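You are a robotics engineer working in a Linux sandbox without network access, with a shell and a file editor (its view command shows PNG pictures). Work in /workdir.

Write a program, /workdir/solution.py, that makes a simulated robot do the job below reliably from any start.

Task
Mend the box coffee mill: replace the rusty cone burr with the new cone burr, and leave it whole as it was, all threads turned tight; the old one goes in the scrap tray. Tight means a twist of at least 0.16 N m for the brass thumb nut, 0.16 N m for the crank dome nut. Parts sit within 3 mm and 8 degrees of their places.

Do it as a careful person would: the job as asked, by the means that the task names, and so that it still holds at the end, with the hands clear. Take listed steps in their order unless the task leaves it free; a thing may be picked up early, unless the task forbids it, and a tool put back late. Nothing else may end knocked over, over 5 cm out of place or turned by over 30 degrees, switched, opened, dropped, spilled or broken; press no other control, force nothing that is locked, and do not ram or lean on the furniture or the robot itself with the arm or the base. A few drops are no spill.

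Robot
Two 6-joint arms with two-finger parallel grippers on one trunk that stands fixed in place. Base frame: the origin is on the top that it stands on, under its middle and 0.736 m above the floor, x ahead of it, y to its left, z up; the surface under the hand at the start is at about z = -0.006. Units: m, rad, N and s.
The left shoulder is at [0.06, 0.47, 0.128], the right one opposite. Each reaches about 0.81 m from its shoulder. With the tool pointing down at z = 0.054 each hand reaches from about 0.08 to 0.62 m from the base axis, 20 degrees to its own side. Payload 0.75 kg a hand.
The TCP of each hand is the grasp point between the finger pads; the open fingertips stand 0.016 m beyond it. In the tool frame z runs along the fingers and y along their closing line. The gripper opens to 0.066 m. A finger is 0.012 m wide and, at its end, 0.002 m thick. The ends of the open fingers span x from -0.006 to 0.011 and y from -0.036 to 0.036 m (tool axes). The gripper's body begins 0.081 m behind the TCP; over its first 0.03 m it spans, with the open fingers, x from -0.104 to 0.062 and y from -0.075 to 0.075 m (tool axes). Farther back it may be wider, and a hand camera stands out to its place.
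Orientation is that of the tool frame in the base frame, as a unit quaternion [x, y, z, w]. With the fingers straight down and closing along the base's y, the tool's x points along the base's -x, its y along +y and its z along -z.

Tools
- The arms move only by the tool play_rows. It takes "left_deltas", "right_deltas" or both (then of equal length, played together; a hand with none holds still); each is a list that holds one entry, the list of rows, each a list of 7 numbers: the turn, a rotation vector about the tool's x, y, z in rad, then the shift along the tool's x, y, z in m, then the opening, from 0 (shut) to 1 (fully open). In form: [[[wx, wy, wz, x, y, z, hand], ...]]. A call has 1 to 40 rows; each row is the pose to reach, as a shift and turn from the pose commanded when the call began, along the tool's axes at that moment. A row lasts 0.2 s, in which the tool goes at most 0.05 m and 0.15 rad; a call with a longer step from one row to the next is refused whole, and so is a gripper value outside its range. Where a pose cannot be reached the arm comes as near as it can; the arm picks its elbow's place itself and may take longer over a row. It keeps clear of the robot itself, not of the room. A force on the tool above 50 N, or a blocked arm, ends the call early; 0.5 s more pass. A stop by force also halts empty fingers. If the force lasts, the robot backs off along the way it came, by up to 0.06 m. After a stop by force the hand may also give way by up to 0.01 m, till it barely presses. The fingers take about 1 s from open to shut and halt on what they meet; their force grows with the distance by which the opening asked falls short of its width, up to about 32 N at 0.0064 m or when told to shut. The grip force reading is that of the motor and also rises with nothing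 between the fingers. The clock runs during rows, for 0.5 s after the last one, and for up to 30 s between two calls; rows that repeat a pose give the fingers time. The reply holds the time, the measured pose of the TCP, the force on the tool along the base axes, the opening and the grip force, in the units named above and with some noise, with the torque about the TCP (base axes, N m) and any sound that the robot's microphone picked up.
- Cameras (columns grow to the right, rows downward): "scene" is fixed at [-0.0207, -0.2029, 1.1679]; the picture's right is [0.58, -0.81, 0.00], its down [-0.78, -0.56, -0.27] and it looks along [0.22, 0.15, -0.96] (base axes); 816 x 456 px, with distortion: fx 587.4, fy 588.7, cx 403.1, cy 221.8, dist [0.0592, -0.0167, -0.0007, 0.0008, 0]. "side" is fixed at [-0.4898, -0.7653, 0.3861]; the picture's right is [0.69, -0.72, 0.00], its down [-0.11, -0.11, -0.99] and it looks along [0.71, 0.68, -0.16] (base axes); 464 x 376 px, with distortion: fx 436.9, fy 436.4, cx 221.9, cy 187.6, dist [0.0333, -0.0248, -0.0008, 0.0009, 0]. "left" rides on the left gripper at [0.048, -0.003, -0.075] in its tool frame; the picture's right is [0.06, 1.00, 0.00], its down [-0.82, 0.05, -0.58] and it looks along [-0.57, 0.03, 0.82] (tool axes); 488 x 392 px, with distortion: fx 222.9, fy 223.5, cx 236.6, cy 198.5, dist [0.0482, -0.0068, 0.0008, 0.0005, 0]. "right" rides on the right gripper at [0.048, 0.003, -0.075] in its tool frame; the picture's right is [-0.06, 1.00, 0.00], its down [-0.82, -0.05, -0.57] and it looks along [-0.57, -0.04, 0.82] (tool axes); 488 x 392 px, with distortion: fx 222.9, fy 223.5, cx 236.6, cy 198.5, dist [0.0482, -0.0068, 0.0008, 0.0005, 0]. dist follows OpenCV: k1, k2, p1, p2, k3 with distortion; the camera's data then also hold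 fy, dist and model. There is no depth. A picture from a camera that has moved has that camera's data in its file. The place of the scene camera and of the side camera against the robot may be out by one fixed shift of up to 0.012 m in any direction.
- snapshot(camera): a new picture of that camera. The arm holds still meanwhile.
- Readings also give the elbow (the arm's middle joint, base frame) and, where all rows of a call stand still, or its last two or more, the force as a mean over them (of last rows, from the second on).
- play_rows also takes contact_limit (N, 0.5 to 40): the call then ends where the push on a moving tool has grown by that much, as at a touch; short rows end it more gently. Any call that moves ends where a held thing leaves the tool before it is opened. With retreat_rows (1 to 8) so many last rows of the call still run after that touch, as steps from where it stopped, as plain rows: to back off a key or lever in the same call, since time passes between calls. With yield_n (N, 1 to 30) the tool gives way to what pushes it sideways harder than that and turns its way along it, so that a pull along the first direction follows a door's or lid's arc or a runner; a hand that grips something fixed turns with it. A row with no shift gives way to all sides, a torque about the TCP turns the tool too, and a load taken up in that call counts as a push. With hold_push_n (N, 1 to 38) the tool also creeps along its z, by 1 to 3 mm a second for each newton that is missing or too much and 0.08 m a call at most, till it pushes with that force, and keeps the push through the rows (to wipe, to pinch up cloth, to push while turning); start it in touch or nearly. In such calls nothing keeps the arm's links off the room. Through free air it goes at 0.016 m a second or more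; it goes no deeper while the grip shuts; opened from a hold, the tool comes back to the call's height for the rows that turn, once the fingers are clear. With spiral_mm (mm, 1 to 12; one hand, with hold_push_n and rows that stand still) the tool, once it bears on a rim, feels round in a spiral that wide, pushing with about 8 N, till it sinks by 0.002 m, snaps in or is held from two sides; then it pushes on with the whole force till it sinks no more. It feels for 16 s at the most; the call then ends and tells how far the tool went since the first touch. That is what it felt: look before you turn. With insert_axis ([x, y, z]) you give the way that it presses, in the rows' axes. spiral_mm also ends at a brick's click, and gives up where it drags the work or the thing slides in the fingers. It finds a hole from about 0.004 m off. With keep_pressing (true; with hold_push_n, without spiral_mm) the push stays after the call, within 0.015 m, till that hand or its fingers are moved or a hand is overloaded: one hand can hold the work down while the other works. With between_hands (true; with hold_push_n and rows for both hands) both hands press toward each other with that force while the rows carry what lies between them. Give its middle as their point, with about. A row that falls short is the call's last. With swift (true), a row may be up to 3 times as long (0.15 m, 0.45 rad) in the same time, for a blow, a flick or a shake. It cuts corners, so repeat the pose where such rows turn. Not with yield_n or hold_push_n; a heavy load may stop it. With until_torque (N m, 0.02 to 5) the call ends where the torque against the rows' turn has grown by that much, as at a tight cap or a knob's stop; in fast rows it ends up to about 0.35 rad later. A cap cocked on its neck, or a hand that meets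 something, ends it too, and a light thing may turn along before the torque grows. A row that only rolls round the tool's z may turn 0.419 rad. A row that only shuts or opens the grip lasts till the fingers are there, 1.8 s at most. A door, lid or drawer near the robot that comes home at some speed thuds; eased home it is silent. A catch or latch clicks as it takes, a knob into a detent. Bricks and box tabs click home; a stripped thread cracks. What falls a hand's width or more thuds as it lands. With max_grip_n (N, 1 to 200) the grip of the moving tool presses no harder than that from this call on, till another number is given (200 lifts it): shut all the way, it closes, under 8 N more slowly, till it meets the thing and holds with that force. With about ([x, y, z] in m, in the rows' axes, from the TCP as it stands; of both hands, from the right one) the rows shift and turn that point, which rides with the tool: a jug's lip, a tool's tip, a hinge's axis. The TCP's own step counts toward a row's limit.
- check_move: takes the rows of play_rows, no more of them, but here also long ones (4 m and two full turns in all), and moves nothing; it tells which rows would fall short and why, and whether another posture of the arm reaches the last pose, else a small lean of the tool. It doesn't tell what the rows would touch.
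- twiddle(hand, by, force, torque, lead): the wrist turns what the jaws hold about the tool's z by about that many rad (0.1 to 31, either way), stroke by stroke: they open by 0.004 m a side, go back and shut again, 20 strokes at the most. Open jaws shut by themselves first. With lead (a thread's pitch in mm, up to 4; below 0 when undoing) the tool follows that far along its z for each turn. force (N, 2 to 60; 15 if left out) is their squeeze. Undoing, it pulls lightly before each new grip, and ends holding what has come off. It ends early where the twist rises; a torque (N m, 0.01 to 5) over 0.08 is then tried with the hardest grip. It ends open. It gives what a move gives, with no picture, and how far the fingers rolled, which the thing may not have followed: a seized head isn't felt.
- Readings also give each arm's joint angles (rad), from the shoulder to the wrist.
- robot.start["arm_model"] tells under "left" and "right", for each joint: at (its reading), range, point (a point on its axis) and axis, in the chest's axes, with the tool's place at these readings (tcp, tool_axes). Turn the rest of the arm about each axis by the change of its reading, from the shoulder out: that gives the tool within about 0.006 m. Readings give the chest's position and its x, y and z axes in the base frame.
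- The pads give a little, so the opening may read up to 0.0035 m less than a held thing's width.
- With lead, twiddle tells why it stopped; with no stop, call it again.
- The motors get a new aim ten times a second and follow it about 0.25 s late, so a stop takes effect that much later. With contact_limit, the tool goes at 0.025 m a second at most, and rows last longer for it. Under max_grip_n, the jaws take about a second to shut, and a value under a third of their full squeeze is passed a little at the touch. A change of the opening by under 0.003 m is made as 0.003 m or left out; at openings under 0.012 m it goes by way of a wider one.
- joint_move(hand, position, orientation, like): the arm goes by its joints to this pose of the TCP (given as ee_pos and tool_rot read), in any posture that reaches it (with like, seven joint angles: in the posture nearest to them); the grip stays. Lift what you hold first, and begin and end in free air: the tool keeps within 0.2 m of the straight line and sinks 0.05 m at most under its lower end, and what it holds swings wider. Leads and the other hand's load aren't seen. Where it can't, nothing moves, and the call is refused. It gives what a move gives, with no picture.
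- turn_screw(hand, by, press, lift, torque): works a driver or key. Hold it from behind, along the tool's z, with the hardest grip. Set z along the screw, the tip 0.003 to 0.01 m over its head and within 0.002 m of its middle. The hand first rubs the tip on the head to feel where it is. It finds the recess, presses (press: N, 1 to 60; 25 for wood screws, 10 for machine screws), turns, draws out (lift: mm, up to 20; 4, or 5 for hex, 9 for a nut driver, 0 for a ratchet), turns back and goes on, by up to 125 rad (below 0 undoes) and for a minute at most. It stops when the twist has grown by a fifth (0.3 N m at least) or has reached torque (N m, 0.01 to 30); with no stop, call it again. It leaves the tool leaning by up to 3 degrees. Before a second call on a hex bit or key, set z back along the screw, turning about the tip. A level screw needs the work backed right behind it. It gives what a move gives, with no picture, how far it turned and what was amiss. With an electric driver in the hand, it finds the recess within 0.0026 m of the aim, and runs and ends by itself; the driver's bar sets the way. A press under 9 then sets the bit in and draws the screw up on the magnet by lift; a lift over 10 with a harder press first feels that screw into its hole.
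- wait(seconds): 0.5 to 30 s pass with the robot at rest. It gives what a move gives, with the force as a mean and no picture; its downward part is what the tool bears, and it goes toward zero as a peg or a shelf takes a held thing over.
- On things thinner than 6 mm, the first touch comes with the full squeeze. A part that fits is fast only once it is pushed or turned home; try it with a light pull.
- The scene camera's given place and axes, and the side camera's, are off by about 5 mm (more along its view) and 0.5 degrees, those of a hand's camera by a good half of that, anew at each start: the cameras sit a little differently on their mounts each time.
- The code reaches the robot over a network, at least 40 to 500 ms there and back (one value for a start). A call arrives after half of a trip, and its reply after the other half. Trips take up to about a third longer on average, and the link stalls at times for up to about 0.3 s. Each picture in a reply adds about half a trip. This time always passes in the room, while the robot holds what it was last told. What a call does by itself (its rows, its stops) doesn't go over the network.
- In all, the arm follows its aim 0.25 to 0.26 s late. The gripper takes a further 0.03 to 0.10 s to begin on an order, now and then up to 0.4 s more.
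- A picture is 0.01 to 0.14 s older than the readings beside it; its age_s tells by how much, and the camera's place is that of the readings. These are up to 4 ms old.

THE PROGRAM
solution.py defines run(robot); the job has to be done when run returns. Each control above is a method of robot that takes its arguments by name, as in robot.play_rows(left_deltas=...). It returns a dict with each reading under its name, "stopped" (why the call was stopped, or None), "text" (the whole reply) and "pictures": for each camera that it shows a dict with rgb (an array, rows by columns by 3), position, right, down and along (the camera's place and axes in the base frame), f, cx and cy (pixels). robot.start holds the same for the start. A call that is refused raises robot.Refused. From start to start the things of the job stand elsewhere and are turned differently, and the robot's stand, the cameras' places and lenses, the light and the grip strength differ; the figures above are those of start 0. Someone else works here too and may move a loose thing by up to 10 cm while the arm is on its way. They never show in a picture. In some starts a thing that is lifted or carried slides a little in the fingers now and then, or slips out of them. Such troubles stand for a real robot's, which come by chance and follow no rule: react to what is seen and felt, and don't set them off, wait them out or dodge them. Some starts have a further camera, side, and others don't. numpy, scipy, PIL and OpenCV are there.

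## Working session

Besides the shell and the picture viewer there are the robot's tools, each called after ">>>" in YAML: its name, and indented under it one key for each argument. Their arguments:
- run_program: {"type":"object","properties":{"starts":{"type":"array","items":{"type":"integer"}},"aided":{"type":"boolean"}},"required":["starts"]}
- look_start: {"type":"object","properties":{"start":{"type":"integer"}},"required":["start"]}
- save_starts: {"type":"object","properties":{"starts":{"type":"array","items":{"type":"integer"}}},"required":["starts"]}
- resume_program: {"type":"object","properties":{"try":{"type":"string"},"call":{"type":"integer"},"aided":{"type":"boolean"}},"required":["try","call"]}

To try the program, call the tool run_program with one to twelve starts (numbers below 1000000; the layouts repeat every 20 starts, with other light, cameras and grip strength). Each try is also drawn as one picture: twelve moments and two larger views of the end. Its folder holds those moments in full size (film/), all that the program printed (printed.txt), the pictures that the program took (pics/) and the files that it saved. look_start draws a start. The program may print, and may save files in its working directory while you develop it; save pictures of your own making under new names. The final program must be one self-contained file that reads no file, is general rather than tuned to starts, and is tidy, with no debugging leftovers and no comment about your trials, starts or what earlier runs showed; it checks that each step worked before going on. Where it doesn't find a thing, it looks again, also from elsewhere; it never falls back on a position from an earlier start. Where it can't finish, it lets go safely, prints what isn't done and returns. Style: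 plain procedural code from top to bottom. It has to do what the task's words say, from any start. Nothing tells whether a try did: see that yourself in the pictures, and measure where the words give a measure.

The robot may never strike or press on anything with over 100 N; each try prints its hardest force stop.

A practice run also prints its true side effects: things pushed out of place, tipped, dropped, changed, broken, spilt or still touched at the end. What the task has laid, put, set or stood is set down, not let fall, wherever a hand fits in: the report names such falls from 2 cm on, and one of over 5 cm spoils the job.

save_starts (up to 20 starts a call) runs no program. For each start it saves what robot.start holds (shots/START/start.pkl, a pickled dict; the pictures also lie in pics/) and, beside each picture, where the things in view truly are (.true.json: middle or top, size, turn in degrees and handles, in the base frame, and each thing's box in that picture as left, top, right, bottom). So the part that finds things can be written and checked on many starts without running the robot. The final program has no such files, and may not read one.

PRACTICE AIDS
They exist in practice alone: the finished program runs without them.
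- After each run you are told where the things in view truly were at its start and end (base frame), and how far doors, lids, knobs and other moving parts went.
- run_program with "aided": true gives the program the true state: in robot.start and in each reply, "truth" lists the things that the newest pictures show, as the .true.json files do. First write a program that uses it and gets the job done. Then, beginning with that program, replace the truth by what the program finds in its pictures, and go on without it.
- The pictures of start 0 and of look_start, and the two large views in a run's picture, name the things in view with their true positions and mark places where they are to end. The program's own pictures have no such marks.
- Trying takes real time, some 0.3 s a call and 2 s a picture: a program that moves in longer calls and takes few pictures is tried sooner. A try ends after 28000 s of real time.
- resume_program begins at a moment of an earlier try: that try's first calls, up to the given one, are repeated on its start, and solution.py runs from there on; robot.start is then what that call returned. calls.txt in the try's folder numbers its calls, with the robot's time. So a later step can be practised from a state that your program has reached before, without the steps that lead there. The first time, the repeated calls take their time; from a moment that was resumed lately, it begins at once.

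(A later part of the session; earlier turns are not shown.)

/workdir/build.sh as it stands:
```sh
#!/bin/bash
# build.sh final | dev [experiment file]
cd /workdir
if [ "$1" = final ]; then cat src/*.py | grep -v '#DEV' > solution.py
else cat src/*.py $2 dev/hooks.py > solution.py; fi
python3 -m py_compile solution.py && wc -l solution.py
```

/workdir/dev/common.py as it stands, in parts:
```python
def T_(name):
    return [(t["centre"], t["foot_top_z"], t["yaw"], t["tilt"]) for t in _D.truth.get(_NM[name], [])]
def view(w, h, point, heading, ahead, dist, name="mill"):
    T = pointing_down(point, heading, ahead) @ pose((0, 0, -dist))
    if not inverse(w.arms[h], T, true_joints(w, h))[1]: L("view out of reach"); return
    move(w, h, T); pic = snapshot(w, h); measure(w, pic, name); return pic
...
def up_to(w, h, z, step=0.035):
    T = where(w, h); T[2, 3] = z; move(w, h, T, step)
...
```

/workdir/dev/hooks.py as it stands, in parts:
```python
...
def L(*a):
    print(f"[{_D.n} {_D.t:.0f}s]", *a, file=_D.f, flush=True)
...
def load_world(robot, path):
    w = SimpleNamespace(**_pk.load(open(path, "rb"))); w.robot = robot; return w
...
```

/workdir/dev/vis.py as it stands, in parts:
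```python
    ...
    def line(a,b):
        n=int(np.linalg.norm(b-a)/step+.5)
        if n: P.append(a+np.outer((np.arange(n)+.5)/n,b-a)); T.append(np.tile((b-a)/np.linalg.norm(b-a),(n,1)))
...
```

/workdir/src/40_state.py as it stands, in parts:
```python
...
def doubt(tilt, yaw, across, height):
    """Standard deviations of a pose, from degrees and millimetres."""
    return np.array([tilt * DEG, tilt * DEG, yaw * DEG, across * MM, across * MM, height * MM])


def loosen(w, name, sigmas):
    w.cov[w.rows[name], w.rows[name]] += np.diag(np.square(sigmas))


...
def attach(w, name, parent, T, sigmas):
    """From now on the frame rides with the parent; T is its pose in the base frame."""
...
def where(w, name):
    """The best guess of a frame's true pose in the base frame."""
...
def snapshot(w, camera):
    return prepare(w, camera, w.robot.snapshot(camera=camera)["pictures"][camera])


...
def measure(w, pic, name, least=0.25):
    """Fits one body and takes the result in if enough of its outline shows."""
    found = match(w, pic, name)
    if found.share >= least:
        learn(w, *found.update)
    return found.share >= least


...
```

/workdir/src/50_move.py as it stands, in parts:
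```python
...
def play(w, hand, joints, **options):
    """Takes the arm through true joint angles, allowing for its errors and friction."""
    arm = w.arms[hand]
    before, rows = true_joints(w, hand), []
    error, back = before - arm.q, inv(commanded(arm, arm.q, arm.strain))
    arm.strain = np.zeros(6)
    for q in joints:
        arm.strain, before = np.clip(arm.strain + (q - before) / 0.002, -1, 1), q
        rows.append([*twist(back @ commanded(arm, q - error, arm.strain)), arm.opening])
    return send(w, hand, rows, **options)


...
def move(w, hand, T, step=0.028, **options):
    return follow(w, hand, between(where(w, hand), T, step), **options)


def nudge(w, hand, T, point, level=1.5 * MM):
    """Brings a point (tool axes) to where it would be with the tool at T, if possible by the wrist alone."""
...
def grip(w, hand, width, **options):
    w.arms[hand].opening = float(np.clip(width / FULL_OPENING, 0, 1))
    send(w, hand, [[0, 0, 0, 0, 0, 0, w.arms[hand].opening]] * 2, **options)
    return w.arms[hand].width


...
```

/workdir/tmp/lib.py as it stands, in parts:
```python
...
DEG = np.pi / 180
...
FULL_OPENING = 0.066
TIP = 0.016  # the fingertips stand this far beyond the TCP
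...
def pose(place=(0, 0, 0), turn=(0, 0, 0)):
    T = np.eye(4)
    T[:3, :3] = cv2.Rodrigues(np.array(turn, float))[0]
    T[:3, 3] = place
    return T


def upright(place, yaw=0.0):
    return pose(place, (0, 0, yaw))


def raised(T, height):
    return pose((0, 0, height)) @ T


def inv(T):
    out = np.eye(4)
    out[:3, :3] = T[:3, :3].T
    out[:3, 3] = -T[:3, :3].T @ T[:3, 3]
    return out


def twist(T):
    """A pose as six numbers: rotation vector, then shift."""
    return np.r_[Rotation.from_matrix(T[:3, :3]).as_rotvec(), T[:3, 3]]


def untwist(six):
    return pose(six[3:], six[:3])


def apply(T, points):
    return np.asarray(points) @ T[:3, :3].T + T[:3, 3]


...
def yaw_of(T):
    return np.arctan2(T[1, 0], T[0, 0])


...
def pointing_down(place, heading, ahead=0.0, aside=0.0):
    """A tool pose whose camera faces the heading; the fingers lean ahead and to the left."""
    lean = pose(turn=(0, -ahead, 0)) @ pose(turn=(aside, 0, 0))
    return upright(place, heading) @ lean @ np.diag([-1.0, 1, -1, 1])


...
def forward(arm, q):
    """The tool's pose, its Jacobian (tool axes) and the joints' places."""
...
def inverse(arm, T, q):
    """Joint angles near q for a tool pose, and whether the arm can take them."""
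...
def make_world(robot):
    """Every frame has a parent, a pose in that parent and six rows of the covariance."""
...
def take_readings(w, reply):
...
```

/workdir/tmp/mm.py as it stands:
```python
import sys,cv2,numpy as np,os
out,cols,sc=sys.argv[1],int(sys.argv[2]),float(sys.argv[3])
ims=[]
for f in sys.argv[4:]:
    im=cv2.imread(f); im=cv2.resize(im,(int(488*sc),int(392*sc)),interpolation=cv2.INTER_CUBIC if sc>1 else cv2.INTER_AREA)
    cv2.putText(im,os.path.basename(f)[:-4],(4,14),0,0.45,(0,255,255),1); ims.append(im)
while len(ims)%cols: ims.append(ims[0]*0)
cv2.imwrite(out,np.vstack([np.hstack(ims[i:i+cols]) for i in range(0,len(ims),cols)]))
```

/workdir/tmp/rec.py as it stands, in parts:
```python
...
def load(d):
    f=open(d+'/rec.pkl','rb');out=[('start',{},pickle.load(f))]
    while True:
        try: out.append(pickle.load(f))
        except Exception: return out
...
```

```bash
cd /workdir && grep -h "] R\|Error" runs/011_*/log.txt | cut -d' ' -f4- | paste - - | sed 's/  */ /g'
```

```text
[-0.6 0.2 0.4] [ 1.1 -0. -0.2] [-0. 0.2 -0.2] [-0.1 0. -0.2] [-0.1 -0.1 -0.2] [-0.1 -0.1 -0.2] [0.1 0. 0.1]	 down [0.5 0.4 0.9]
[-0.2 -1.7 0.5] [ 0.9 -0.6 0.2] [1.2 0.3 0.4] [0.7 0.1 0.4] [-0.8 -1.5 0.2] [-0.6 0.9 0.4] [-0.8 0.3 0.2]	 down [-0.2 0.2 1.3]
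[0.5 0.2 0.6] [ 0.7 -0.5 0.8] [-0.8 0.3 0.7] [-0.4 0.3 0.7] [-0.4 0.3 0.7] [ 2.5 -0.2 1.2] [ 0.3 -0.3 -0.1]	 down [-1. -0.6 0. ]
[-0. 1.1 -0.2] [1.1 0.4 0.3] [-0.9 -0.5 -2.2] [ 0.1 -0.7 0.5] [-0.2 0.8 1.1] [-0.3 0.8 1.1] [ 0.3 0.1 -0. ]	 down [ 1.4 -0.7 0.7]
[-0.7 -1.8 -0.6] [ 0.4 -0.1 -0.4] [-0.1 0.3 -2.5] [-0.4 -0.3 2.7] [ 0.3 0.5 -0.5] [-0.8 0.2 -1.4] [-0.4 -0.3 0.2]	 down [ 0.1 -0.5 -0.3]
[ 0.4 1.1 -0.9] [ 0.6 1. -1.1] [ 0.3 0.2 -1.1] [-0. -1. -1.2] [ 0.4 0.2 -1.3] [ 0.2 -0.4 -1.3] [0.4 0.1 0. ]	 down [-1. 0.1 -0.3]
[-1.5 -1. -2.2] [-1.2 0.5 -2.2] [ 1. -0.6 1.9] [-0.7 0.7 -1.1] [-0.1 -0.6 -1.2] [1. 1.2 0.1] [-0.5 -0.6 -0.2]	 down [ 0.8 -1.2 0.9]
[0.8 1.3 0.2] [ 0.6 -0.7 -0.2] [-0.6 0.1 0.1] [0.3 0.7 0. ] [-0. 0.7 0. ] [-0.8 -1.6 -0.2] [ 0.5 0.9 -0. ]	 down [1.4 0.8 0.7]
[-0.5 -0.6 0.3] [0.3 0.3 0.1] [0.3 0.3 0.1] [-0.4 -0.7 0. ] [1. 0.7 0. ] [0.8 0.2 0. ] [ 0.1 0.2 -0.2]	 down [0.3 0.1 0.1]
[ 0.8 -0.1 0.4] [0.9 0.1 0. ] [-0.7 -0. 0.1] [ 1.3 -0.7 -0.1] [-1.4 0.8 0.4] [ 0.7 -1. 2.6] [-0.2 0.4 0.2]	 down [ 1.6 -1.2 0.4]
[-0.1 0.1 1. ] [ 1. -0.9 2.9] [ 1.1 -0.7 2.6] [-0.4 -1.1 0.1] [-1.4 -1.1 0.7] [-0.8 -1.7 -0.1] [-0.8 0.6 -0.5]	 down [1.7 0.7 3.2]
[ 2.7 2. -1.9] [-0.4 1. 0. ] [ 1.7 -0.9 0.3] [-1. -0.4 -3.4] [-1.6 0.4 6.7] [ 0.9 -0.2 -2.8] [ 0.3 0.7 -0. ]	 down [ 0.2 -0.2 -0.1]
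[-14.5 -4.1 21.4] [-12.5 -14.9 21. ] [-13.1 -15.4 21.3] [-10.8 -17.5 15. ] [-11.6 -17.3 16.5] [-12. -18.8 16.5] [ 0.4 -0.2 -6.1]	 down [ 1.9 -0.2 5.8]
[-0.9 1.2 0.3] [ 0.7 -0.5 -2.7] [-1.4 0.2 -0.3] [-0.3 -0.4 0.2] [-0.2 -0.5 0.2] [0.6 1.7 0.2] [-0.5 -0.5 0.2]	 down [ 1.3 -0.3 3.4]
[-1.2 -0.6 0.9] [-0.7 0.7 -0.3] [0.3 0.9 0.1] [-0.1 -1.1 0.1] [-0. 0. 0.2] [-0.6 0.4 0.1] [ 0. -0.1 -0. ]	 down [0.7 0.1 1.9]
[ 1.2 0.6 -0.7] [ 1.1 -1.5 -0.7] [ 0. 1. -0.7] [-0.4 -0.7 -0.8] [ 0.6 0.6 -1.1] [-1.5 0.2 -1.5] [-0.1 1.1 -0. ]	 down [0.9 0.4 0.2]
```

```bash
cd /workdir && grep -n stopped runs/011_start4/log.txt | cut -c1-250 | head -2; ls runs/011_start4/film; cat src/*.py > tmp/lib.py; cat > tmp/resp.py <<'EOF'
import sys,rec,glob
from lib import *
np.set_printoptions(suppress=True,precision=2,linewidth=200)
D=[]
for d in sys.argv[1:]:
    R=rec.load(d); w=make_world(SimpleNamespace(start=R[0][2])); a=w.arms['left']; prev=np.zeros(6); pq=np.zeros(6)
    for k,ar,r in R[1:]:
        q0=a.q; take_readings(w,r); row=ar['left_deltas'][0][-1]
        dc=inverse(a,forward(a,q0)[0]@untwist(row[:6]),q0)[0]-q0
        if np.abs(dc).max()<0.04 and not r['stopped']: D.append((dc,a.q-q0,np.clip(prev/0.006,-1,1)))
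        prev=dc
D=np.array(D)
im=np.full((400,1600,3),255,np.uint8)
for c,j in enumerate((1,3,4,5)):
    s=5 if j==1 else 10
    cv2.line(im,(c*400,400),(c*400+400,0),(200,200,200)); cv2.line(im,(c*400,200),(c*400+400,200),(0,0,0)); cv2.line(im,(c*400+200,0),(c*400+200,400),(0,0,0))
    for dc,dq,p in D: cv2.circle(im,(int(c*400+200+dc[j]*1e3*s),int(200-dq[j]*1e3*s)),3,(0,0,255) if p[j]>.4 else (255,0,0) if p[j]<-.4 else (0,160,0),-1)
    A=np.c_[D[:,0,j]*1e3,D[:,2,j],np.clip(D[:,0,j]/0.006,-1,1)]; x=np.linalg.lstsq(A,D[:,1,j]*1e3,rcond=None)[0]; print(j+1,x,np.std(A@x-D[:,1,j]*1e3))
cv2.imwrite('s.png',im)
EOF
cd tmp && python3 resp.py ../runs/011_start4 ../runs/011_start19
```

```text
42:[34 42s]   . play_rows l 2 [  0.2   0.8   0.4 -21.5  -7.9  38.2]  p [564.9 360.6 171.4] F [0.0, -0.8, -0.6] Tz 0.09 w 0.066 q6 0.525 {'stopped': 'stopped in row 2 (left hand): the force on the tool passed its limit at 50 N (the readings are from a
43:[35 43s]   . play_rows l 1 [  0.7  -0.5   0.8 -18.   -1.4  17.6]  p [566.8 349.9 171. ] F [-2.2, -1.0, 1.6] Tz 0.22 w 0.066 q6 0.623 {'stopped': 'stopped in row 1 (left hand): the force on the tool passed its limit at 53 N (the readings are from a
00_0s.png
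01_6s.png
02_18s.png
03_23s.png
04_28s.png
05_39s.png
06_45s.png
07_56s.png
08_62s.png
09_67s.png
10_79s.png
11_79s.png
2 [ 0.61  2.25 -5.7 ] 3.7246336236591113
4 [ 0.73  1.41 -0.97] 3.3266079614086737
5 [ 1.02  2.71 -4.3 ] 4.6049378940058086
6 [ 0.96  3.16 -1.04] 4.175385118239109
```

View /workdir/runs/011_start4/film.png

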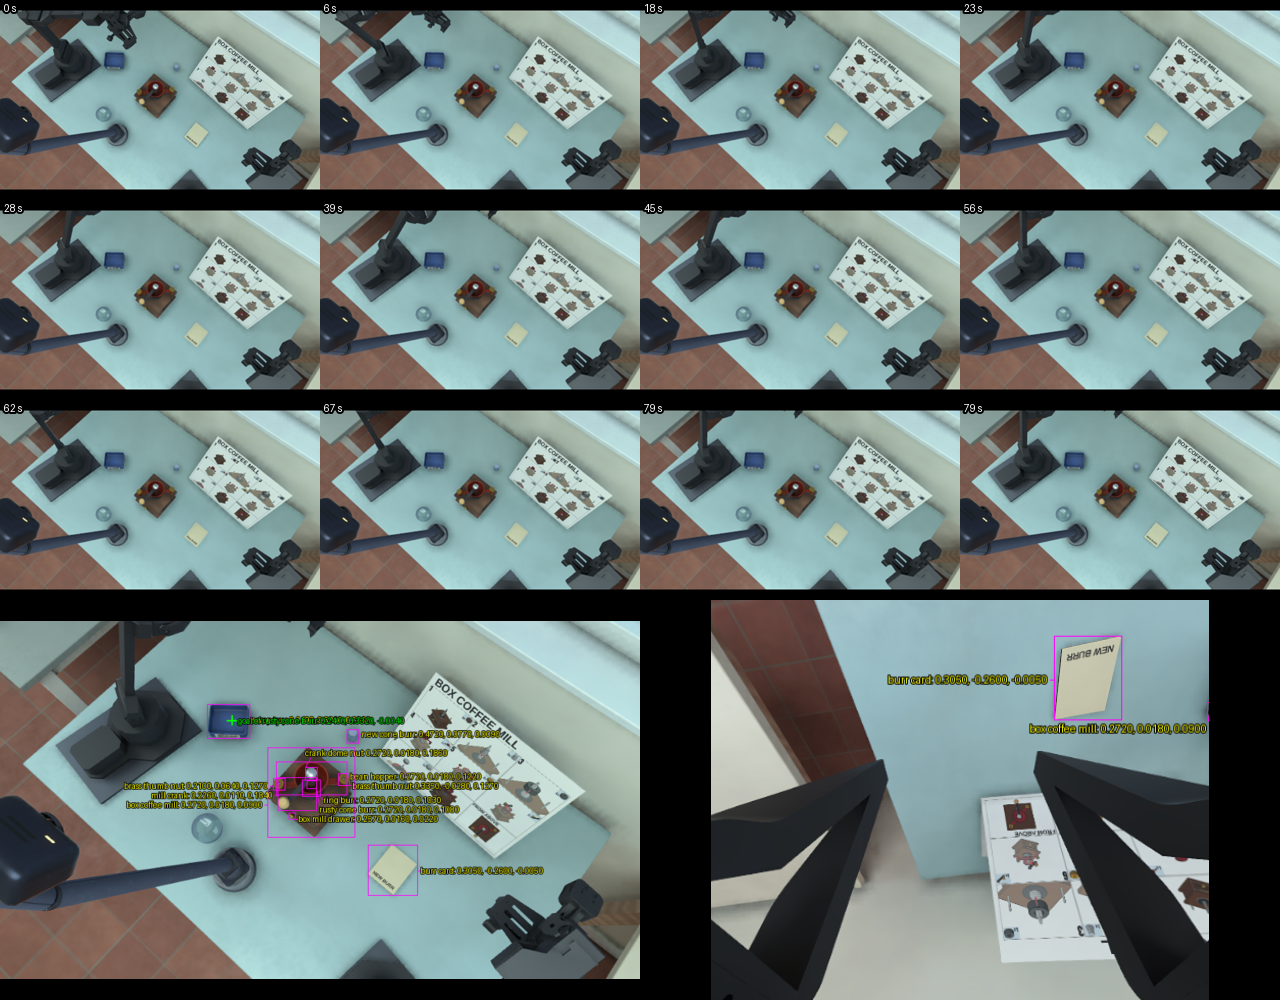

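```bash
cd /workdir && tail -1 runs/009_start4/calls.txt; sed -i 's|(q - before) / 0.002|(q - before) / 0.004|' src/50_move.py
cat >> dev/common.py <<'EOF'
def descend(w, h, aim, pt=(0, 0, TIP)):
    move(w, h, raised(aim(), 0.015)); move(w, h, aim(), 0.006)
    for i in range(3):
        d = apply(where(w, h), pt) - apply(aim(), pt)
        if np.hypot(*d[:2]) < 0.001 and abs(d[2]) < 0.0015: break
        nudge(w, h, aim(), pt)
    L("miss", twist(inv(aim()) @ where(w, h)) * [57.3, 57.3, 57.3, 1e3, 1e3, 1e3])
EOF
cat dev/common.py - > dev/e6.py <<'EOF'
def run(robot):
    w = load_world(robot, "/workdir/runs/009_start4/st/0108.pkl"); h = "left"
    for a in w.arms.values(): a.strain = np.zeros(6)
    take_readings(w, robot.start)
    c = where(w, "mill")[:3, 3]; rad = np.arctan2(c[1] - .47, c[0] - .06); s = w.scale
    away = pointing_down((0.25, -0.2, 0.26), 1.2, 0.5)
    for part, op, g, xy, top in (("hopper", 0.02, lambda: where(w, "hopper") @ pointing_down((-0.0337 * s, 0, 0.0525 * s), -np.pi / 2, 0, 21 * DEG) @ pose((-0.003, 0, -TIP)), (0.45, 0.45), 0.275),
                            ("ring burr", 0.066, lambda: pointing_down(where(w, "ring burr")[:3, 3] + (0, 0, 0.011), rad, 20 * DEG) @ pose((-0.003, 0, -TIP)), (0.30, 0.50), 0.24),
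                            ("rusty burr", 0.04, lambda: pointing_down(where(w, "rusty burr")[:3, 3] + (0, 0, 0.024), rad, 20 * DEG) @ pose((-0.003, 0, -TIP)), (0.33, 0.18), 0.25)):
        w.arms[h].opening = op / FULL_OPENING
        T = g(); T[2, 3] = 0.25; move(w, h, T); loosen(w, "mill", doubt(0, 1, 1, 0)); measure(w, snapshot(w, h), "mill"); move(w, h, raised(g(), 0.035)); measure(w, snapshot(w, h), "mill")
        descend(w, h, g); grip(w, h, 0); attach(w, part, h, where(w, part), doubt(3, 2, 1.5, 1)); measure(w, snapshot(w, h), part); L(T_(part), w.arms[h].width)
        move(w, h, raised(where(w, h), 0.05), 0.005); loosen(w, part, doubt(3, 2, 1.5, 1)); measure(w, snapshot(w, h), part); L(T_(part), T_("mill"))
        up_to(w, h, top, 0.008); loosen(w, part, doubt(3, 2, 1.5, 1)); loosen(w, "mill", doubt(0, 1, 1, 0)); pic = snapshot(w, h); measure(w, pic, part); measure(w, pic, "mill"); L(T_(part), T_("mill"))
        view(w, "right", c + (0, 0, 0.185), 1.1, 1.2, 0.085); move(w, "right", away)
        held = inv(where(w, part)) @ where(w, h); turn = np.arctan2(xy[1] - .47, xy[0] - .06) - rad
        goal = upright((*xy, where(w, "table")[2, 3]), yaw_of(where(w, part)) + turn) @ held
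        T = goal.copy(); T[2, 3] = top; move(w, h, T); loosen(w, part, doubt(1, 1, 1, 1)); measure(w, snapshot(w, h), part); L("carried", T_(part))
        descend(w, h, lambda: goal)
        grip(w, h, op); attach(w, part, "table", upright(where(w, part)[:3, 3] * (1, 1, 0) + where(w, "table")[:3, 3], yaw_of(where(w, part))), doubt(0, 3, 3, 0))
        move(w, h, where(w, h) @ pose((0, 0, -0.04))); measure(w, snapshot(w, h), part); L("parked", T_(part)); up_to(w, h, 0.26)
        view(w, "right", c + (0, 0, 0.125), 1.1, 0.8, 0.07); view(w, "right", c + (0, 0, 0.125), 1.3, 0.35, 0.09); move(w, "right", away)
    attach(w, "new burr", "table", upright((0.472, 0.077, where(w, "table")[2, 3])), doubt(0, 0, 3, 0))
    for hd, ah, d in ((-1.5, 0.2, 0.12), (-1.6, 0.2, 0.04), (-1.9, -0.1, 0.03)): view(w, h, (0.472, 0.077, 0.02), hd, ah, d, "new burr")
    up_to(w, h, 0.1)
EOF
./build.sh dev dev/e6.py
```

```text
321 588.7 s play_rows
858 solution.py
```

>>> resume_program:
  try: "runs/009_start4"
  call: 321
  aided: true

```text
start 4: the program ran to its end; ended at 746 s after 104 calls; force stops 6, the hardest at 78 N; side effects: cm box was pushed out of place; picture: runs/012_start4/film.png
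truly, at the start (base frame, m): new cone burr middle [0.472, 0.077, 0.009], turned 8.0 degrees; ring burr middle [0.272, 0.018, 0.103], turned -81.0 degrees; bean hopper middle [0.272, 0.018, 0.122], turned -36.0 degrees; mill crank middle [0.226, 0.011, 0.184], turned -171.0 degrees; brass thumb nut middle [0.21, 0.064, 0.127], turned 110.0 degrees; brass thumb nut middle [0.335, -0.028, 0.127], turned -135.0 degrees; crank dome nut middle [0.272, 0.018, 0.186], turned -81.0 degrees; rusty cone burr middle [0.272, 0.018, 0.108], turned -81.0 degrees; scrap top [0.24, 0.332, -0.004], turned -42.0 degrees; box coffee mill middle [0.272, 0.018, 0.09], turned -81.0 degrees; scrap tray middle [0.24, 0.332, 0.006], turned -42.0 degrees; box mill drawer middle [0.257, 0.016, 0.022], slid to 0.0 (shut 0.0, open 0.077); burr card middle [0.305, -0.26, -0.005], turned -81.0 degrees; water flask middle [0.014, 0.12, 0.031], turned -90.0 degrees
truly, at the end (base frame, m): new cone burr middle [0.472, 0.077, 0.009], turned 8.0 degrees; ring burr middle [0.452, 0.311, 0.103], turned -1.0 degrees; bean hopper middle [0.452, 0.319, 0.128], turned -6.0 degrees; mill crank middle [0.199, 0.196, 0.013], turned -150.0 degrees; brass thumb nut middle [0.35, 0.353, 0.0], turned 53.0 degrees; brass thumb nut middle [0.476, 0.401, 0.0], turned 177.0 degrees; rusty cone burr middle [0.452, 0.313, 0.108], turned -6.0 degrees; scrap top [0.24, 0.332, -0.004], turned -42.0 degrees; box mill drawer middle [0.451, 0.298, 0.022], slid to 0.0 (shut 0.0, open 0.077); box coffee mill middle [0.452, 0.313, 0.09], turned -6.0 degrees; burr card middle [0.305, -0.26, -0.005], turned -81.0 degrees; coffee mill leaflet middle [0.594, -0.202, 0.119], turned -85.0 degrees; scrap tray middle [0.24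, 0.332, 0.006], turned -42.0 degrees
truly, parts that move: box mill drawer slides from 0 (shut) to 77 (open) mm: 0 at the start, 0 to 0 on the way, 0 at the end
```

```bash
cd /workdir && d=$(ls -d runs/* | tail -1); grep -v "see . mill" $d/log.txt | grep -v "play_rows.* $" | cut -c1-190 | sed 's/  */ /g'; python3 tmp/mm.py tmp/m.jpg 6 0.66 $d/ov/*.jpg
```

```text
[8 600s] miss [-0.5 -0.3 -0. -0.1 -0.2 -0.9]
[10 602s] see l hopper OK 0.52 chi 0.7 [ 0. -0.5 -0.3 -0.3 -0.2 0.6] [267.2 21.3 88.4] yaw -37.7 lean [-0.5 0.3] | est-true [-0.1 1.5 0.6] tyaw -37.0 ttilt 0
[10 602s] [([0.267, 0.02, 0.122], [0.087, 0.157], -37.0, 0)] 0.0055
[12 605s] see l hopper OK 0.47 chi 4.4 [ 0.7 -4.5 -0.8 4.8 0.3 2.9] [265.5 24.3 121.2] yaw -39.0 lean [-2.9 -0. ] | est-true [0.8 1.2 0.4] tyaw -39.0 ttilt 3
[12 605s] [([0.263, 0.023, 0.155], [0.116, 0.193], -39.0, 3)] [([0.263, 0.025, 0.1], [-0.002, 0.202], -84.0, 3)]
[14 609s] see l hopper OK 0.40 chi 0.3 [ 0. 0.3 0. -0.3 0. -0. ] [264.3 24.4 206.5] yaw -39.1 lean [-2.5 -0.4] | est-true [1.7 2.2 0.7] tyaw -39.0 ttilt 3
[14 609s] [([0.261, 0.022, 0.24], [0.202, 0.277], -39.0, 3)] [([0.261, 0.024, 0.185], [0.082, 0.288], -84.0, 4)]
[15 613s] . play_rows r 13 [ -14.7 -67.2 -16. -139.5 193.1 78.6] p [232.4 -76. 212.3] F [-1.0, 0.3, 1.7] Tz -0.19 w 0.066 q6 1.176 {'right hand out of reach, approached as far as t
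[18 617s] . play_rows l 16 [ -2.6 14.1 -61.2 412.9 -59.1 -35.8] p [247. 85.3 221.4] F [-6.4, 10.6, -18.7] Tz -0.06 w 0.0047 q6 -0.88 {'stopped': 'stopped in row 4 (left hand): the forc
[19 617s] see l hopper OK 0.41 chi 0.6 [-0.1 0.3 -0.2 -0.2 -0.3 -0.3] [282.7 67. 147.4] yaw -32.3 lean [ 1.6 -6.9] | est-true [1.6 0.9 1.4] tyaw -32.0 ttilt 7
[19 617s] carried [([0.282, 0.062, 0.18], [0.135, 0.226], -32.0, 7)]
[20 621s] . play_rows l 15 [ -6.3 6.9 -58.3 383.5 -39.2 145.9] p [370.1 297.4 158.9] F [0.0, 5.1, 3.0] Tz 0.03 w 0.0047 q6 -0.768 {'stopped': 'stopped in row 13 (left hand): the force o
[21 624s] . play_rows l 26 [ 1.3 10.1 -16.5 126.3 31. 77. ] p [375.6 302. 157.5] F [-2.1, 2.2, 1.1] Tz -0.03 w 0.0053 q6 -0.794 {'stopped': 'stopped in row 13 (left hand): the force
[22 626s] . play_rows l 7 [ 2.3 14. -17.7 143.9 32.6 80.6] p [409.3 335.4 156. ] F [-1.9, 1.0, -0.1] Tz -0.08 w 0.006 q6 -0.742 {'stopped': 'stopped in row 6 (left hand): the force o
[23 628s] . play_rows l 5 [ 6.8 16.1 -8.4 119.6 3.3 69.8] p [412.1 337.7 155.5] F [0.7, 0.2, 0.8] Tz -0.11 w 0.0063 q6 -0.73 {'stopped': 'stopped in row 4 (left hand): the force on 
[24 630s] . play_rows l 5 [ 7.8 16.6 -7.5 119. -0.3 67.7] p [412.2 337.6 155.6] F [-2.6, 0.4, 2.5] Tz -0.12 w 0.006 q6 -0.75 {'stopped': 'stopped in row 5 (left hand): the force on 
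[24 630s] miss [ -8.7 -16.3 7.1 -94.4 -12.4 -99.9]
[25 631s] . play_rows l 2 [0. 0. 0. 0. 0. 0.] p [412.3 337.7 155.7] F [-0.2, 0.2, 1.3] Tz 0.01 w 0.02 q6 -0.749 {'stops so far': '6, the hardest at 78 N'}
[26 632s] . play_rows l 2 [ -0.8 -1.5 0.4 -5.9 0.8 -49.4] p [392.5 339.8 194.5] F [1.0, -0.1, -4.7] Tz -0.03 w 0.02 q6 -0.756 {'stops so far': '6, the hardest at 78 N'}
[27 632s] see l hopper NO 0.01 chi 0.8 [ 0. 0.1 0.2 -2.3 -0.9 -0.3] [470.2 330.7 -7.3] yaw 13.0 lean [0. 0.] | est-true [ 18.2 11.7 -101. ] tyaw -6.0 ttilt 16
[27 632s] parked [([0.452, 0.319, 0.128], [0.079, 0.177], -6.0, 16)]
[28 634s] . play_rows l 2 [ 0.3 -0.4 0.6 -19. 23.5 -56.1] p [393.4 335.9 259.5] F [1.3, -0.1, -4.3] Tz 0.02 w 0.02 q6 -0.782 {'stops so far': '6, the hardest at 78 N'}
[29 636s] . play_rows r 7 [ 2.9 -17.1 4.3 -89.7 77.8 160.3] p [240.4 -27.2 162.6] F [-1.5, -6.9, -1.0] Tz -0.09 w 0.066 q6 0.356 {'stops so far': '6, the hardest at 78 N'}
[31 639s] . play_rows r 5 [ -4.9 26.1 -9.3 -40.3 -10.4 -12.9] p [258.9 -13.4 201.2] F [-3.5, -7.9, -4.1] Tz -0.02 w 0.066 q6 -0.129 {'stops so far': '6, the hardest at 78 N'}
[33 642s] . play_rows r 8 [ 2.3 -8.6 5.3 154.8 -47.8 -119.8] p [ 249. -203.7 262.9] F [3.5, 5.2, 2.6] Tz -0.01 w 0.066 q6 -0.326 {'stops so far': '6, the hardest at 78 N'}
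[34 645s] . play_rows l 13 [ 26.4 1.3 -11.7 -240.6 -228.5 -4. ] p [260.4 33.9 246.1] F [-4.3, 9.1, -5.0] Tz 0.02 w 0.0655 q6 0.003 {'stops so far': '6, the hardest at 78 N'}
[36 647s] . play_rows l 4 [-1.4 -0.4 -1.8 26. 17.3 90. ] p [269.5 33.6 158.3] F [-0.1, -0.4, 2.9] Tz 0.02 w 0.0655 q6 0.003 {'stops so far': '6, the hardest at 78 N'}
[38 649s] . play_rows l 1 [ 0.2 0.2 -0. 6.8 -3.6 20.9] p [268. 30.4 139.5] F [1.1, -0.9, 3.4] Tz 0.01 w 0.0655 q6 0.01 {'stops so far': '6, the hardest at 78 N'}
[39 650s] . play_rows l 4 [-0.1 0. -0.2 7.1 3.7 16.7] p [267.7 32. 119.4] F [0.3, -0.9, 3.5] Tz -0.05 w 0.0655 q6 0.01 {'stops so far': '6, the hardest at 78 N'}
[40 651s] . play_rows l 1 [ -0.2 -1.7 0.4 -5.9 -0.7 -14.2] p [267.7 33.5 119.1] F [0.4, -0.3, -4.8] Tz 0.06 w 0.0655 q6 0.01 {'stops so far': '6, the hardest at 78 N'}
[41 652s] . play_rows l 1 [ 0.2 -0.7 0.1 -2.3 -0.9 -0.9] p [268.6 32.9 120.5] F [3.4, -4.3, -2.9] Tz 0.05 w 0.0655 q6 0.007 {'stops so far': '6, the hardest at 78 N'}
[41 652s] miss [-0. -0.2 0.1 0.6 0.8 0.4]
[42 654s] . play_rows l 2 [0. 0. 0. 0. 0. 0.] p [268.4 32. 121. ] F [3.5, -5.2, -2.4] Tz -0.04 w 0.0 q6 0.009 {'stops so far': '6, the hardest at 78 N'}
[43 654s] see l ring burr NO 0.00 chi 0.0 [ 0. -0. 0. -0. -0. 0.] [267.4 21.4 91.8] yaw 7.6 lean [0. 0.] | est-true [-184.6 -289.5 0.1] tyaw -1.0 ttilt 0
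[43 654s] [([0.452, 0.311, 0.103], [0.092, 0.114], -1.0, 0)] 0.0
[44 658s] . play_rows l 10 [ 0.3 -0.1 0.5 -16.9 -4.9 -50.3] p [267.2 33.1 171.7] F [0.9, -1.4, -4.6] Tz 0.02 w 0.0 q6 0.01 {'stops so far': '6, the hardest at 78 N'}
[45 658s] see l ring burr NO 0.00 chi 0.0 [ 0. 0. -0. 0. -0. 0.] [267.6 22.4 143.1] yaw 7.7 lean [-0.1 0.2] | est-true [-184.4 -288.6 51.4] tyaw -1.0 ttilt 0
[45 658s] [([0.452, 0.311, 0.103], [0.092, 0.114], -1.0, 0)] [([0.452, 0.313, 0.09], [-0.007, 0.187], -6.0, 0)]
[46 661s] . play_rows l 9 [ 0.3 0.4 0.9 -21.6 -6.3 -63.3] p [265.7 33.5 240. ] F [0.4, -0.9, -5.2] Tz 0.05 w 0.0 q6 0.01 {'stops so far': '6, the hardest at 78 N'}
[47 661s] see l ring burr NO 0.03 chi 0.4 [-0.3 -0.1 -0. -0.8 0.4 0.2] [267.7 23. 211.1] yaw 7.7 lean [0. 0.] | est-true [-184.3 -288. 119.4] tyaw -1.0 ttilt 0
[47 661s] [([0.452, 0.311, 0.103], [0.092, 0.114], -1.0, 0)] [([0.452, 0.313, 0.09], [-0.007, 0.187], -6.0, 0)]
[48 663s] . play_rows r 8 [ 1.9 -39.8 3.7 -88.5 79.9 117. ] p [232.4 -76.9 215.6] F [-1.2, 0.9, 2.9] Tz -0.13 w 0.066 q6 0.862 {'right hand out of reach, approached as far as the arm 
[50 666s] . play_rows r 6 [ -1.9 32.9 -3.4 3.7 -74.2 -113.6] p [ 251.2 -204.1 257.2] F [-3.4, -3.4, -3.9] Tz -0.02 w 0.066 q6 -0.358 {'stops so far': '6, the hardest at 78 N'}
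[51 670s] . play_rows l 17 [ -25. -5. -67.9 367.4 235.1 -147.6] p [292.4 490.7 239.6] F [-4.4, 0.2, -4.7] Tz -0.01 w 0.0 q6 0.014 {'stops so far': '6, the hardest at 78 N'}
[52 670s] see l ring burr NO 0.02 chi 1.7 [-2. -3.3 -0. -3.9 1.5 -0.3] [302.2 497.9 212.8] yaw 80.1 lean [-0.2 0.8] | est-true [-149.9 187. 121.1] tyaw -1.0 ttilt 0
[52 670s] carried [([0.452, 0.311, 0.103], [0.092, 0.114], -1.0, 0)]
[53 674s] . play_rows l 8 [ -3.2 0.7 -2.5 73. 28.5 195.6] p [291.7 498.8 34.3] F [2.0, 0.8, 3.2] Tz 0.04 w 0.0 q6 0.049 {'stops so far': '6, the hardest at 78 N'}
[54 675s] . play_rows l 3 [-0.1 -0.1 -0.4 4.7 4.3 14.1] p [291. 503.4 18.8] F [0.8, -0.5, 4.8] Tz -0.08 w 0.0 q6 0.005 {'stops so far': '6, the hardest at 78 N'}
[55 676s] . play_rows l 1 [ 0.7 -0.4 -0.4 -3.1 -2.9 -1.9] p [290.2 502.1 18.5] F [0.9, -1.2, -4.1] Tz -0.05 w 0.0 q6 -0.012 {'stops so far': '6, the hardest at 78 N'}
[56 677s] . play_rows l 1 [ 0.3 -0.5 -0.1 -1.9 -0.9 -0. ] p [290.6 501.4 18.5] F [0.0, 0.3, -1.4] Tz -0.03 w 0.0 q6 -0.012 {'stops so far': '6, the hardest at 78 N'}
[56 677s] miss [ 0.5 0.1 -0.3 1. 0.2 0.6]
[57 679s] . play_rows l 2 [0. 0. 0. 0. 0. 0.] p [293.1 501.2 19.6] F [3.4, 0.8, -0.3] Tz 0.05 w 0.066 q6 -0.023 {'stops so far': '6, the hardest at 78 N'}
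[58 680s] . play_rows l 2 [ 0.6 -0.2 0.3 -0.9 -3.1 -42.5] p [277.1 498.1 56. ] F [-0.1, -1.1, -5.1] Tz 0.0 w 0.066 q6 -0.007 {'stops so far': '6, the hardest at 78 N'}
[59 680s] see l ring burr NO 0.00 chi 0.1 [ 0. 0. -0. -0. 0.2 -0. ] [302. 499.4 -7.3] yaw 80.8 lean [0. 0.] | est-true [-150. 188.4 -98.9] tyaw -1.0 ttilt 0
[59 680s] parked [([0.452, 0.311, 0.103], [0.092, 0.114], -1.0, 0)]
[60 683s] . play_rows l 6 [ 1.6 0.8 2.7 -63.2 -20.9 -190. ] p [276.2 492.8 259.3] F [-3.4, -0.8, -5.6] Tz 0.0 w 0.066 q6 0.005 {'stops so far': '6, the hardest at 78 N'}
[61 685s] . play_rows r 8 [ 2.6 -17.3 4.6 -96.8 79.1 159.6] p [242. -23.7 164. ] F [-1.3, -6.7, 0.2] Tz -0.05 w 0.066 q6 0.344 {'stops so far': '6, the hardest at 78 N'}
[63 688s] . play_rows r 5 [ -4.9 26. -9.1 -36.9 -11. -14.7] p [258.8 -12.2 201.2] F [-4.0, -8.9, -2.6] Tz -0.01 w 0.066 q6 -0.122 {'stops so far': '6, the hardest at 78 N'}
[65 690s] . play_rows r 8 [ 2.2 -8.6 5.1 156.2 -49. -119.8] p [ 248.2 -203. 261. ] F [3.7, 5.9, 2.1] Tz -0.06 w 0.066 q6 -0.318 {'stops so far': '6, the hardest at 78 N'}
[66 695s] . play_rows l 18 [ 24.1 6.7 69.2 104.9 -452.2 12. ] p [264.1 31. 246.4] F [-4.4, 8.5, -4.4] Tz 0.01 w 0.04 q6 0.007 {'stops so far': '6, the hardest at 78 N'}
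[68 697s] . play_rows l 3 [-0.9 -0.1 -1.6 26.7 13.1 77. ] p [268.7 32.1 173.6] F [1.4, -0.5, 3.1] Tz -0.03 w 0.04 q6 0.005 {'stops so far': '6, the hardest at 78 N'}
[70 698s] . play_rows l 1 [ 0.4 0.2 -0.5 8.1 -2.1 22.2] p [267.8 31.7 148.1] F [1.2, -1.3, 3.2] Tz -0.05 w 0.04 q6 0.01 {'stops so far': '6, the hardest at 78 N'}
[71 700s] . play_rows l 3 [-0.3 -0.3 0.4 4.7 2.2 13. ] p [266.4 32.7 134.1] F [1.2, -0.8, 4.1] Tz -0.04 w 0.04 q6 0.01 {'stops so far': '6, the hardest at 78 N'}
[72 701s] . play_rows l 1 [-0.3 -1.4 0.1 -5.3 0.9 -7.5] p [266.7 32.5 134.1] F [-1.1, 2.0, 0.0] Tz 0.04 w 0.04 q6 0.021 {'stops so far': '6, the hardest at 78 N'}
[72 701s] miss [-0.6 -0.5 0.2 0.5 -0.9 -0.4]
[73 703s] . play_rows l 2 [0. 0. 0. 0. 0. 0.] p [266.1 32.2 134.1] F [-2.1, 3.3, -1.1] Tz 0.0 w 0.0 q6 0.021 {'stops so far': '6, the hardest at 78 N'}
[74 703s] see l rusty burr NO 0.00 chi 0.0 [-0. 0. 0. -0. -0. -0.] [267.1 21.3 91.6] yaw 7.7 lean [0. 0.] | est-true [-184.9 -291.6 -0.4] tyaw -6.0 ttilt 0
[74 703s] [([0.452, 0.313, 0.108], [0.092, 0.124], -6.0, 0)] 0.0
[75 706s] . play_rows l 10 [ 0.5 -0.7 0.6 -17.8 -5.6 -55.1] p [265.3 32.3 184.8] F [0.9, -1.8, -6.4] Tz 0.03 w 0.0 q6 0.016 {'stops so far': '6, the hardest at 78 N'}
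[76 706s] see l rusty burr NO 0.00 chi 0.0 [ 0. -0. -0. 0. 0. 0.] [267.8 21.8 142.4] yaw 7.6 lean [0. 0.1] | est-true [-184.2 -291.2 50.4] tyaw -6.0 ttilt 0
[76 706s] [([0.452, 0.313, 0.108], [0.092, 0.124], -6.0, 0)] [([0.452, 0.313, 0.09], [-0.007, 0.187], -6.0, 0)]
[77 709s] . play_rows l 9 [ 0.3 0.9 0.8 -20.2 -5.4 -56.3] p [264.8 33.2 252.9] F [-4.2, 7.0, -6.1] Tz -0.01 w 0.0 q6 0.005 {'stops so far': '6, the hardest at 78 N'}
[78 709s] see l rusty burr NO 0.00 chi 0.0 [-0. 0. -0. 0. 0. -0.] [268.5 22.2 210.6] yaw 7.3 lean [0. 0.3] | est-true [-183.5 -290.7 118.6] tyaw -6.0 ttilt 0
[78 709s] [([0.452, 0.313, 0.108], [0.092, 0.124], -6.0, 0)] [([0.452, 0.313, 0.09], [-0.007, 0.187], -6.0, 0)]
[79 712s] . play_rows r 7 [ 1.6 -39.8 3.8 -89.1 79.6 115.3] p [234.2 -80.3 216.9] F [-1.5, 1.1, 2.7] Tz -0.09 w 0.066 q6 0.546 {'right hand out of reach, approached as far as the arm 
[81 714s] . play_rows r 6 [ -1.6 32.2 -3. 6.1 -70.2 -111.5] p [ 248.6 -202.2 259.5] F [-3.5, -4.2, -4.2] Tz 0.0 w 0.066 q6 -0.335 {'stops so far': '6, the hardest at 78 N'}
[82 716s] . play_rows l 7 [ -6.7 -1.2 -17.6 105.6 119.2 -45.2] p [321.7 184.2 251.7] F [6.0, -7.0, 2.4] Tz 0.02 w 0.0 q6 0.026 {'stops so far': '6, the hardest at 78 N'}
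[83 716s] see l rusty burr NO 0.00 chi 0.0 [-0. 0. -0. 0. 0. 0.] [331. 177.2 210.3] yaw 25.8 lean [-0.1 -0.1] | est-true [-121. -135.9 118.2] tyaw -6.0 ttilt 0
[83 716s] carried [([0.452, 0.313, 0.108], [0.092, 0.124], -6.0, 0)]
[84 719s] . play_rows l 8 [ -1.7 1.1 -2.5 70.7 21.5 197.3] p [325.2 192.8 48. ] F [1.1, -0.8, 3.6] Tz 0.07 w 0.0 q6 0.026 {'stops so far': '6, the hardest at 78 N'}
[85 721s] . play_rows l 3 [-0.2 -0.2 0.6 2.1 -1.9 14.3] p [326.8 190.5 36.2] F [0.6, 0.3, 3.4] Tz 0.03 w 0.0 q6 0.03 {'stops so far': '6, the hardest at 78 N'}
[86 722s] . play_rows l 1 [ 0.2 -0.2 -0.1 -2.4 -0.1 1.1] p [326.1 188.2 33.8] F [-2.4, 1.4, 2.2] Tz -0.04 w 0.0 q6 0.016 {'stops so far': '6, the hardest at 78 N'}
[87 723s] . play_rows l 1 [-0.7 0.1 -0.3 0.2 2.2 -3.4] p [326.7 191.6 33.1] F [-1.5, 2.1, -1.3] Tz 0.06 w 0.0 q6 0.051 {'stops so far': '6, the hardest at 78 N'}
[88 724s] . play_rows l 1 [ 0.5 -0.7 0.3 -2.3 -1.8 -0. ] p [327. 189.3 33.7] F [0.1, -1.4, 0.5] Tz -0.06 w 0.0 q6 0.031 {'stops so far': '6, the hardest at 78 N'}
[88 724s] miss [-0. -0. 0.2 -0.8 -0.5 0.6]
[89 726s] . play_rows l 2 [0. 0. 0. 0. 0. 0.] p [326.8 189.5 33.6] F [-3.0, 2.9, -1.4] Tz 0.1 w 0.04 q6 0.031 {'stops so far': '6, the hardest at 78 N'}
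[90 727s] . play_rows l 2 [ 0.4 0.2 0.3 3.3 -3. -42.4] p [316.3 198.9 70.8] F [5.3, -5.1, -2.7] Tz -0.04 w 0.04 q6 0.033 {'stops so far': '6, the hardest at 78 N'}
[91 727s] see l rusty burr NO 0.00 chi 0.0 [-0. -0. 0. 0. -0. 0.] [330.1 179.3 -7.3] yaw 25.6 lean [0. 0.] | est-true [-121.9 -133.7 -99.3] tyaw -6.0 ttilt 0
[91 727s] parked [([0.452, 0.313, 0.108], [0.092, 0.124], -6.0, 0)]
[92 730s] . play_rows l 6 [ 1.6 -0.6 2.3 -60.6 -16.1 -184.2] p [307.8 198.3 256.9] F [0.4, 0.1, -4.8] Tz 0.01 w 0.04 q6 0.021 {'stops so far': '6, the hardest at 78 N'}
[93 732s] . play_rows r 8 [ 2.3 -17.3 4.3 -94.3 78.1 161. ] p [241.3 -24.3 162.3] F [-1.7, -6.6, 0.0] Tz -0.05 w 0.066 q6 0.332 {'stops so far': '6, the hardest at 78 N'}
[95 734s] . play_rows r 5 [ -4.6 26. -9.2 -38.7 -11. -15.3] p [258.1 -14.9 204.1] F [-4.2, -7.5, -3.4] Tz -0.04 w 0.066 q6 -0.12 {'stops so far': '6, the hardest at 78 N'}
[97 737s] . play_rows r 7 [ 2. -8.4 5.1 154.1 -48.8 -116.4] p [ 250.5 -200.6 261.1] F [3.2, 5.3, 2.5] Tz -0.07 w 0.066 q6 -0.321 {'stops so far': '6, the hardest at 78 N'}
[98 740s] . play_rows l 8 [ 11.1 9.1 36.9 -126.9 60.3 173.5] p [470.5 107.7 143.5] F [-12.3, 9.3, -2.6] Tz 0.03 w 0.04 q6 -0.808 {'stops so far': '6, the hardest at 78 N'}
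[99 740s] see l new burr OK 0.35 chi 0.4 [ 0. 0. 0. 0.4 0.5 -0.3] [472.4 77.3 -7.2] yaw 0.0 lean [0. 0.] | est-true [ 0.4 0.3 -0.2] tyaw 8.0 ttilt 0
[100 741s] . play_rows l 3 [ 1.1 -0.1 5.1 3.7 2.2 83.5] p [471.6 90.9 66.5] F [2.1, -0.7, 3.0] Tz -0.02 w 0.04 q6 -0.925 {'stops so far': '6, the hardest at 78 N'}
[101 741s] see l new burr OK 0.35 chi 1.0 [-0. 0. -0. -0.3 -0.9 -0.5] [472.3 76.6 -7.4] yaw 0.0 lean [0. 0.] | est-true [ 0.3 -0.4 -0.4] tyaw 8.0 ttilt 0
[102 744s] . play_rows l 5 [ 0.8 17.4 17.4 -5.6 -0.8 9.8] p [467.8 82.7 53. ] F [-14.0, 13.4, -1.4] Tz 0.0 w 0.04 q6 -1.089 {'stops so far': '6, the hardest at 78 N'}
[103 744s] see l new burr OK 0.32 chi 2.2 [-0.1 0.1 -0. 0.6 -1.4 -1.3] [472.8 75.7 -7.4] yaw 0.0 lean [0. 0.] | est-true [ 0.8 -1.3 -0.4] tyaw 8.0 ttilt 0
[104 746s] . play_rows l 2 [ -0. -0. 0.7 3.7 -2.6 -49.9] p [468.5 84.2 101.3] F [-13.1, 12.2, -2.5] Tz 0.02 w 0.04 q6 -1.107 {'stops so far': '6, the hardest at 78 N'}
[104 746s] real 166.21162676811218 cpu 3.699288427
```

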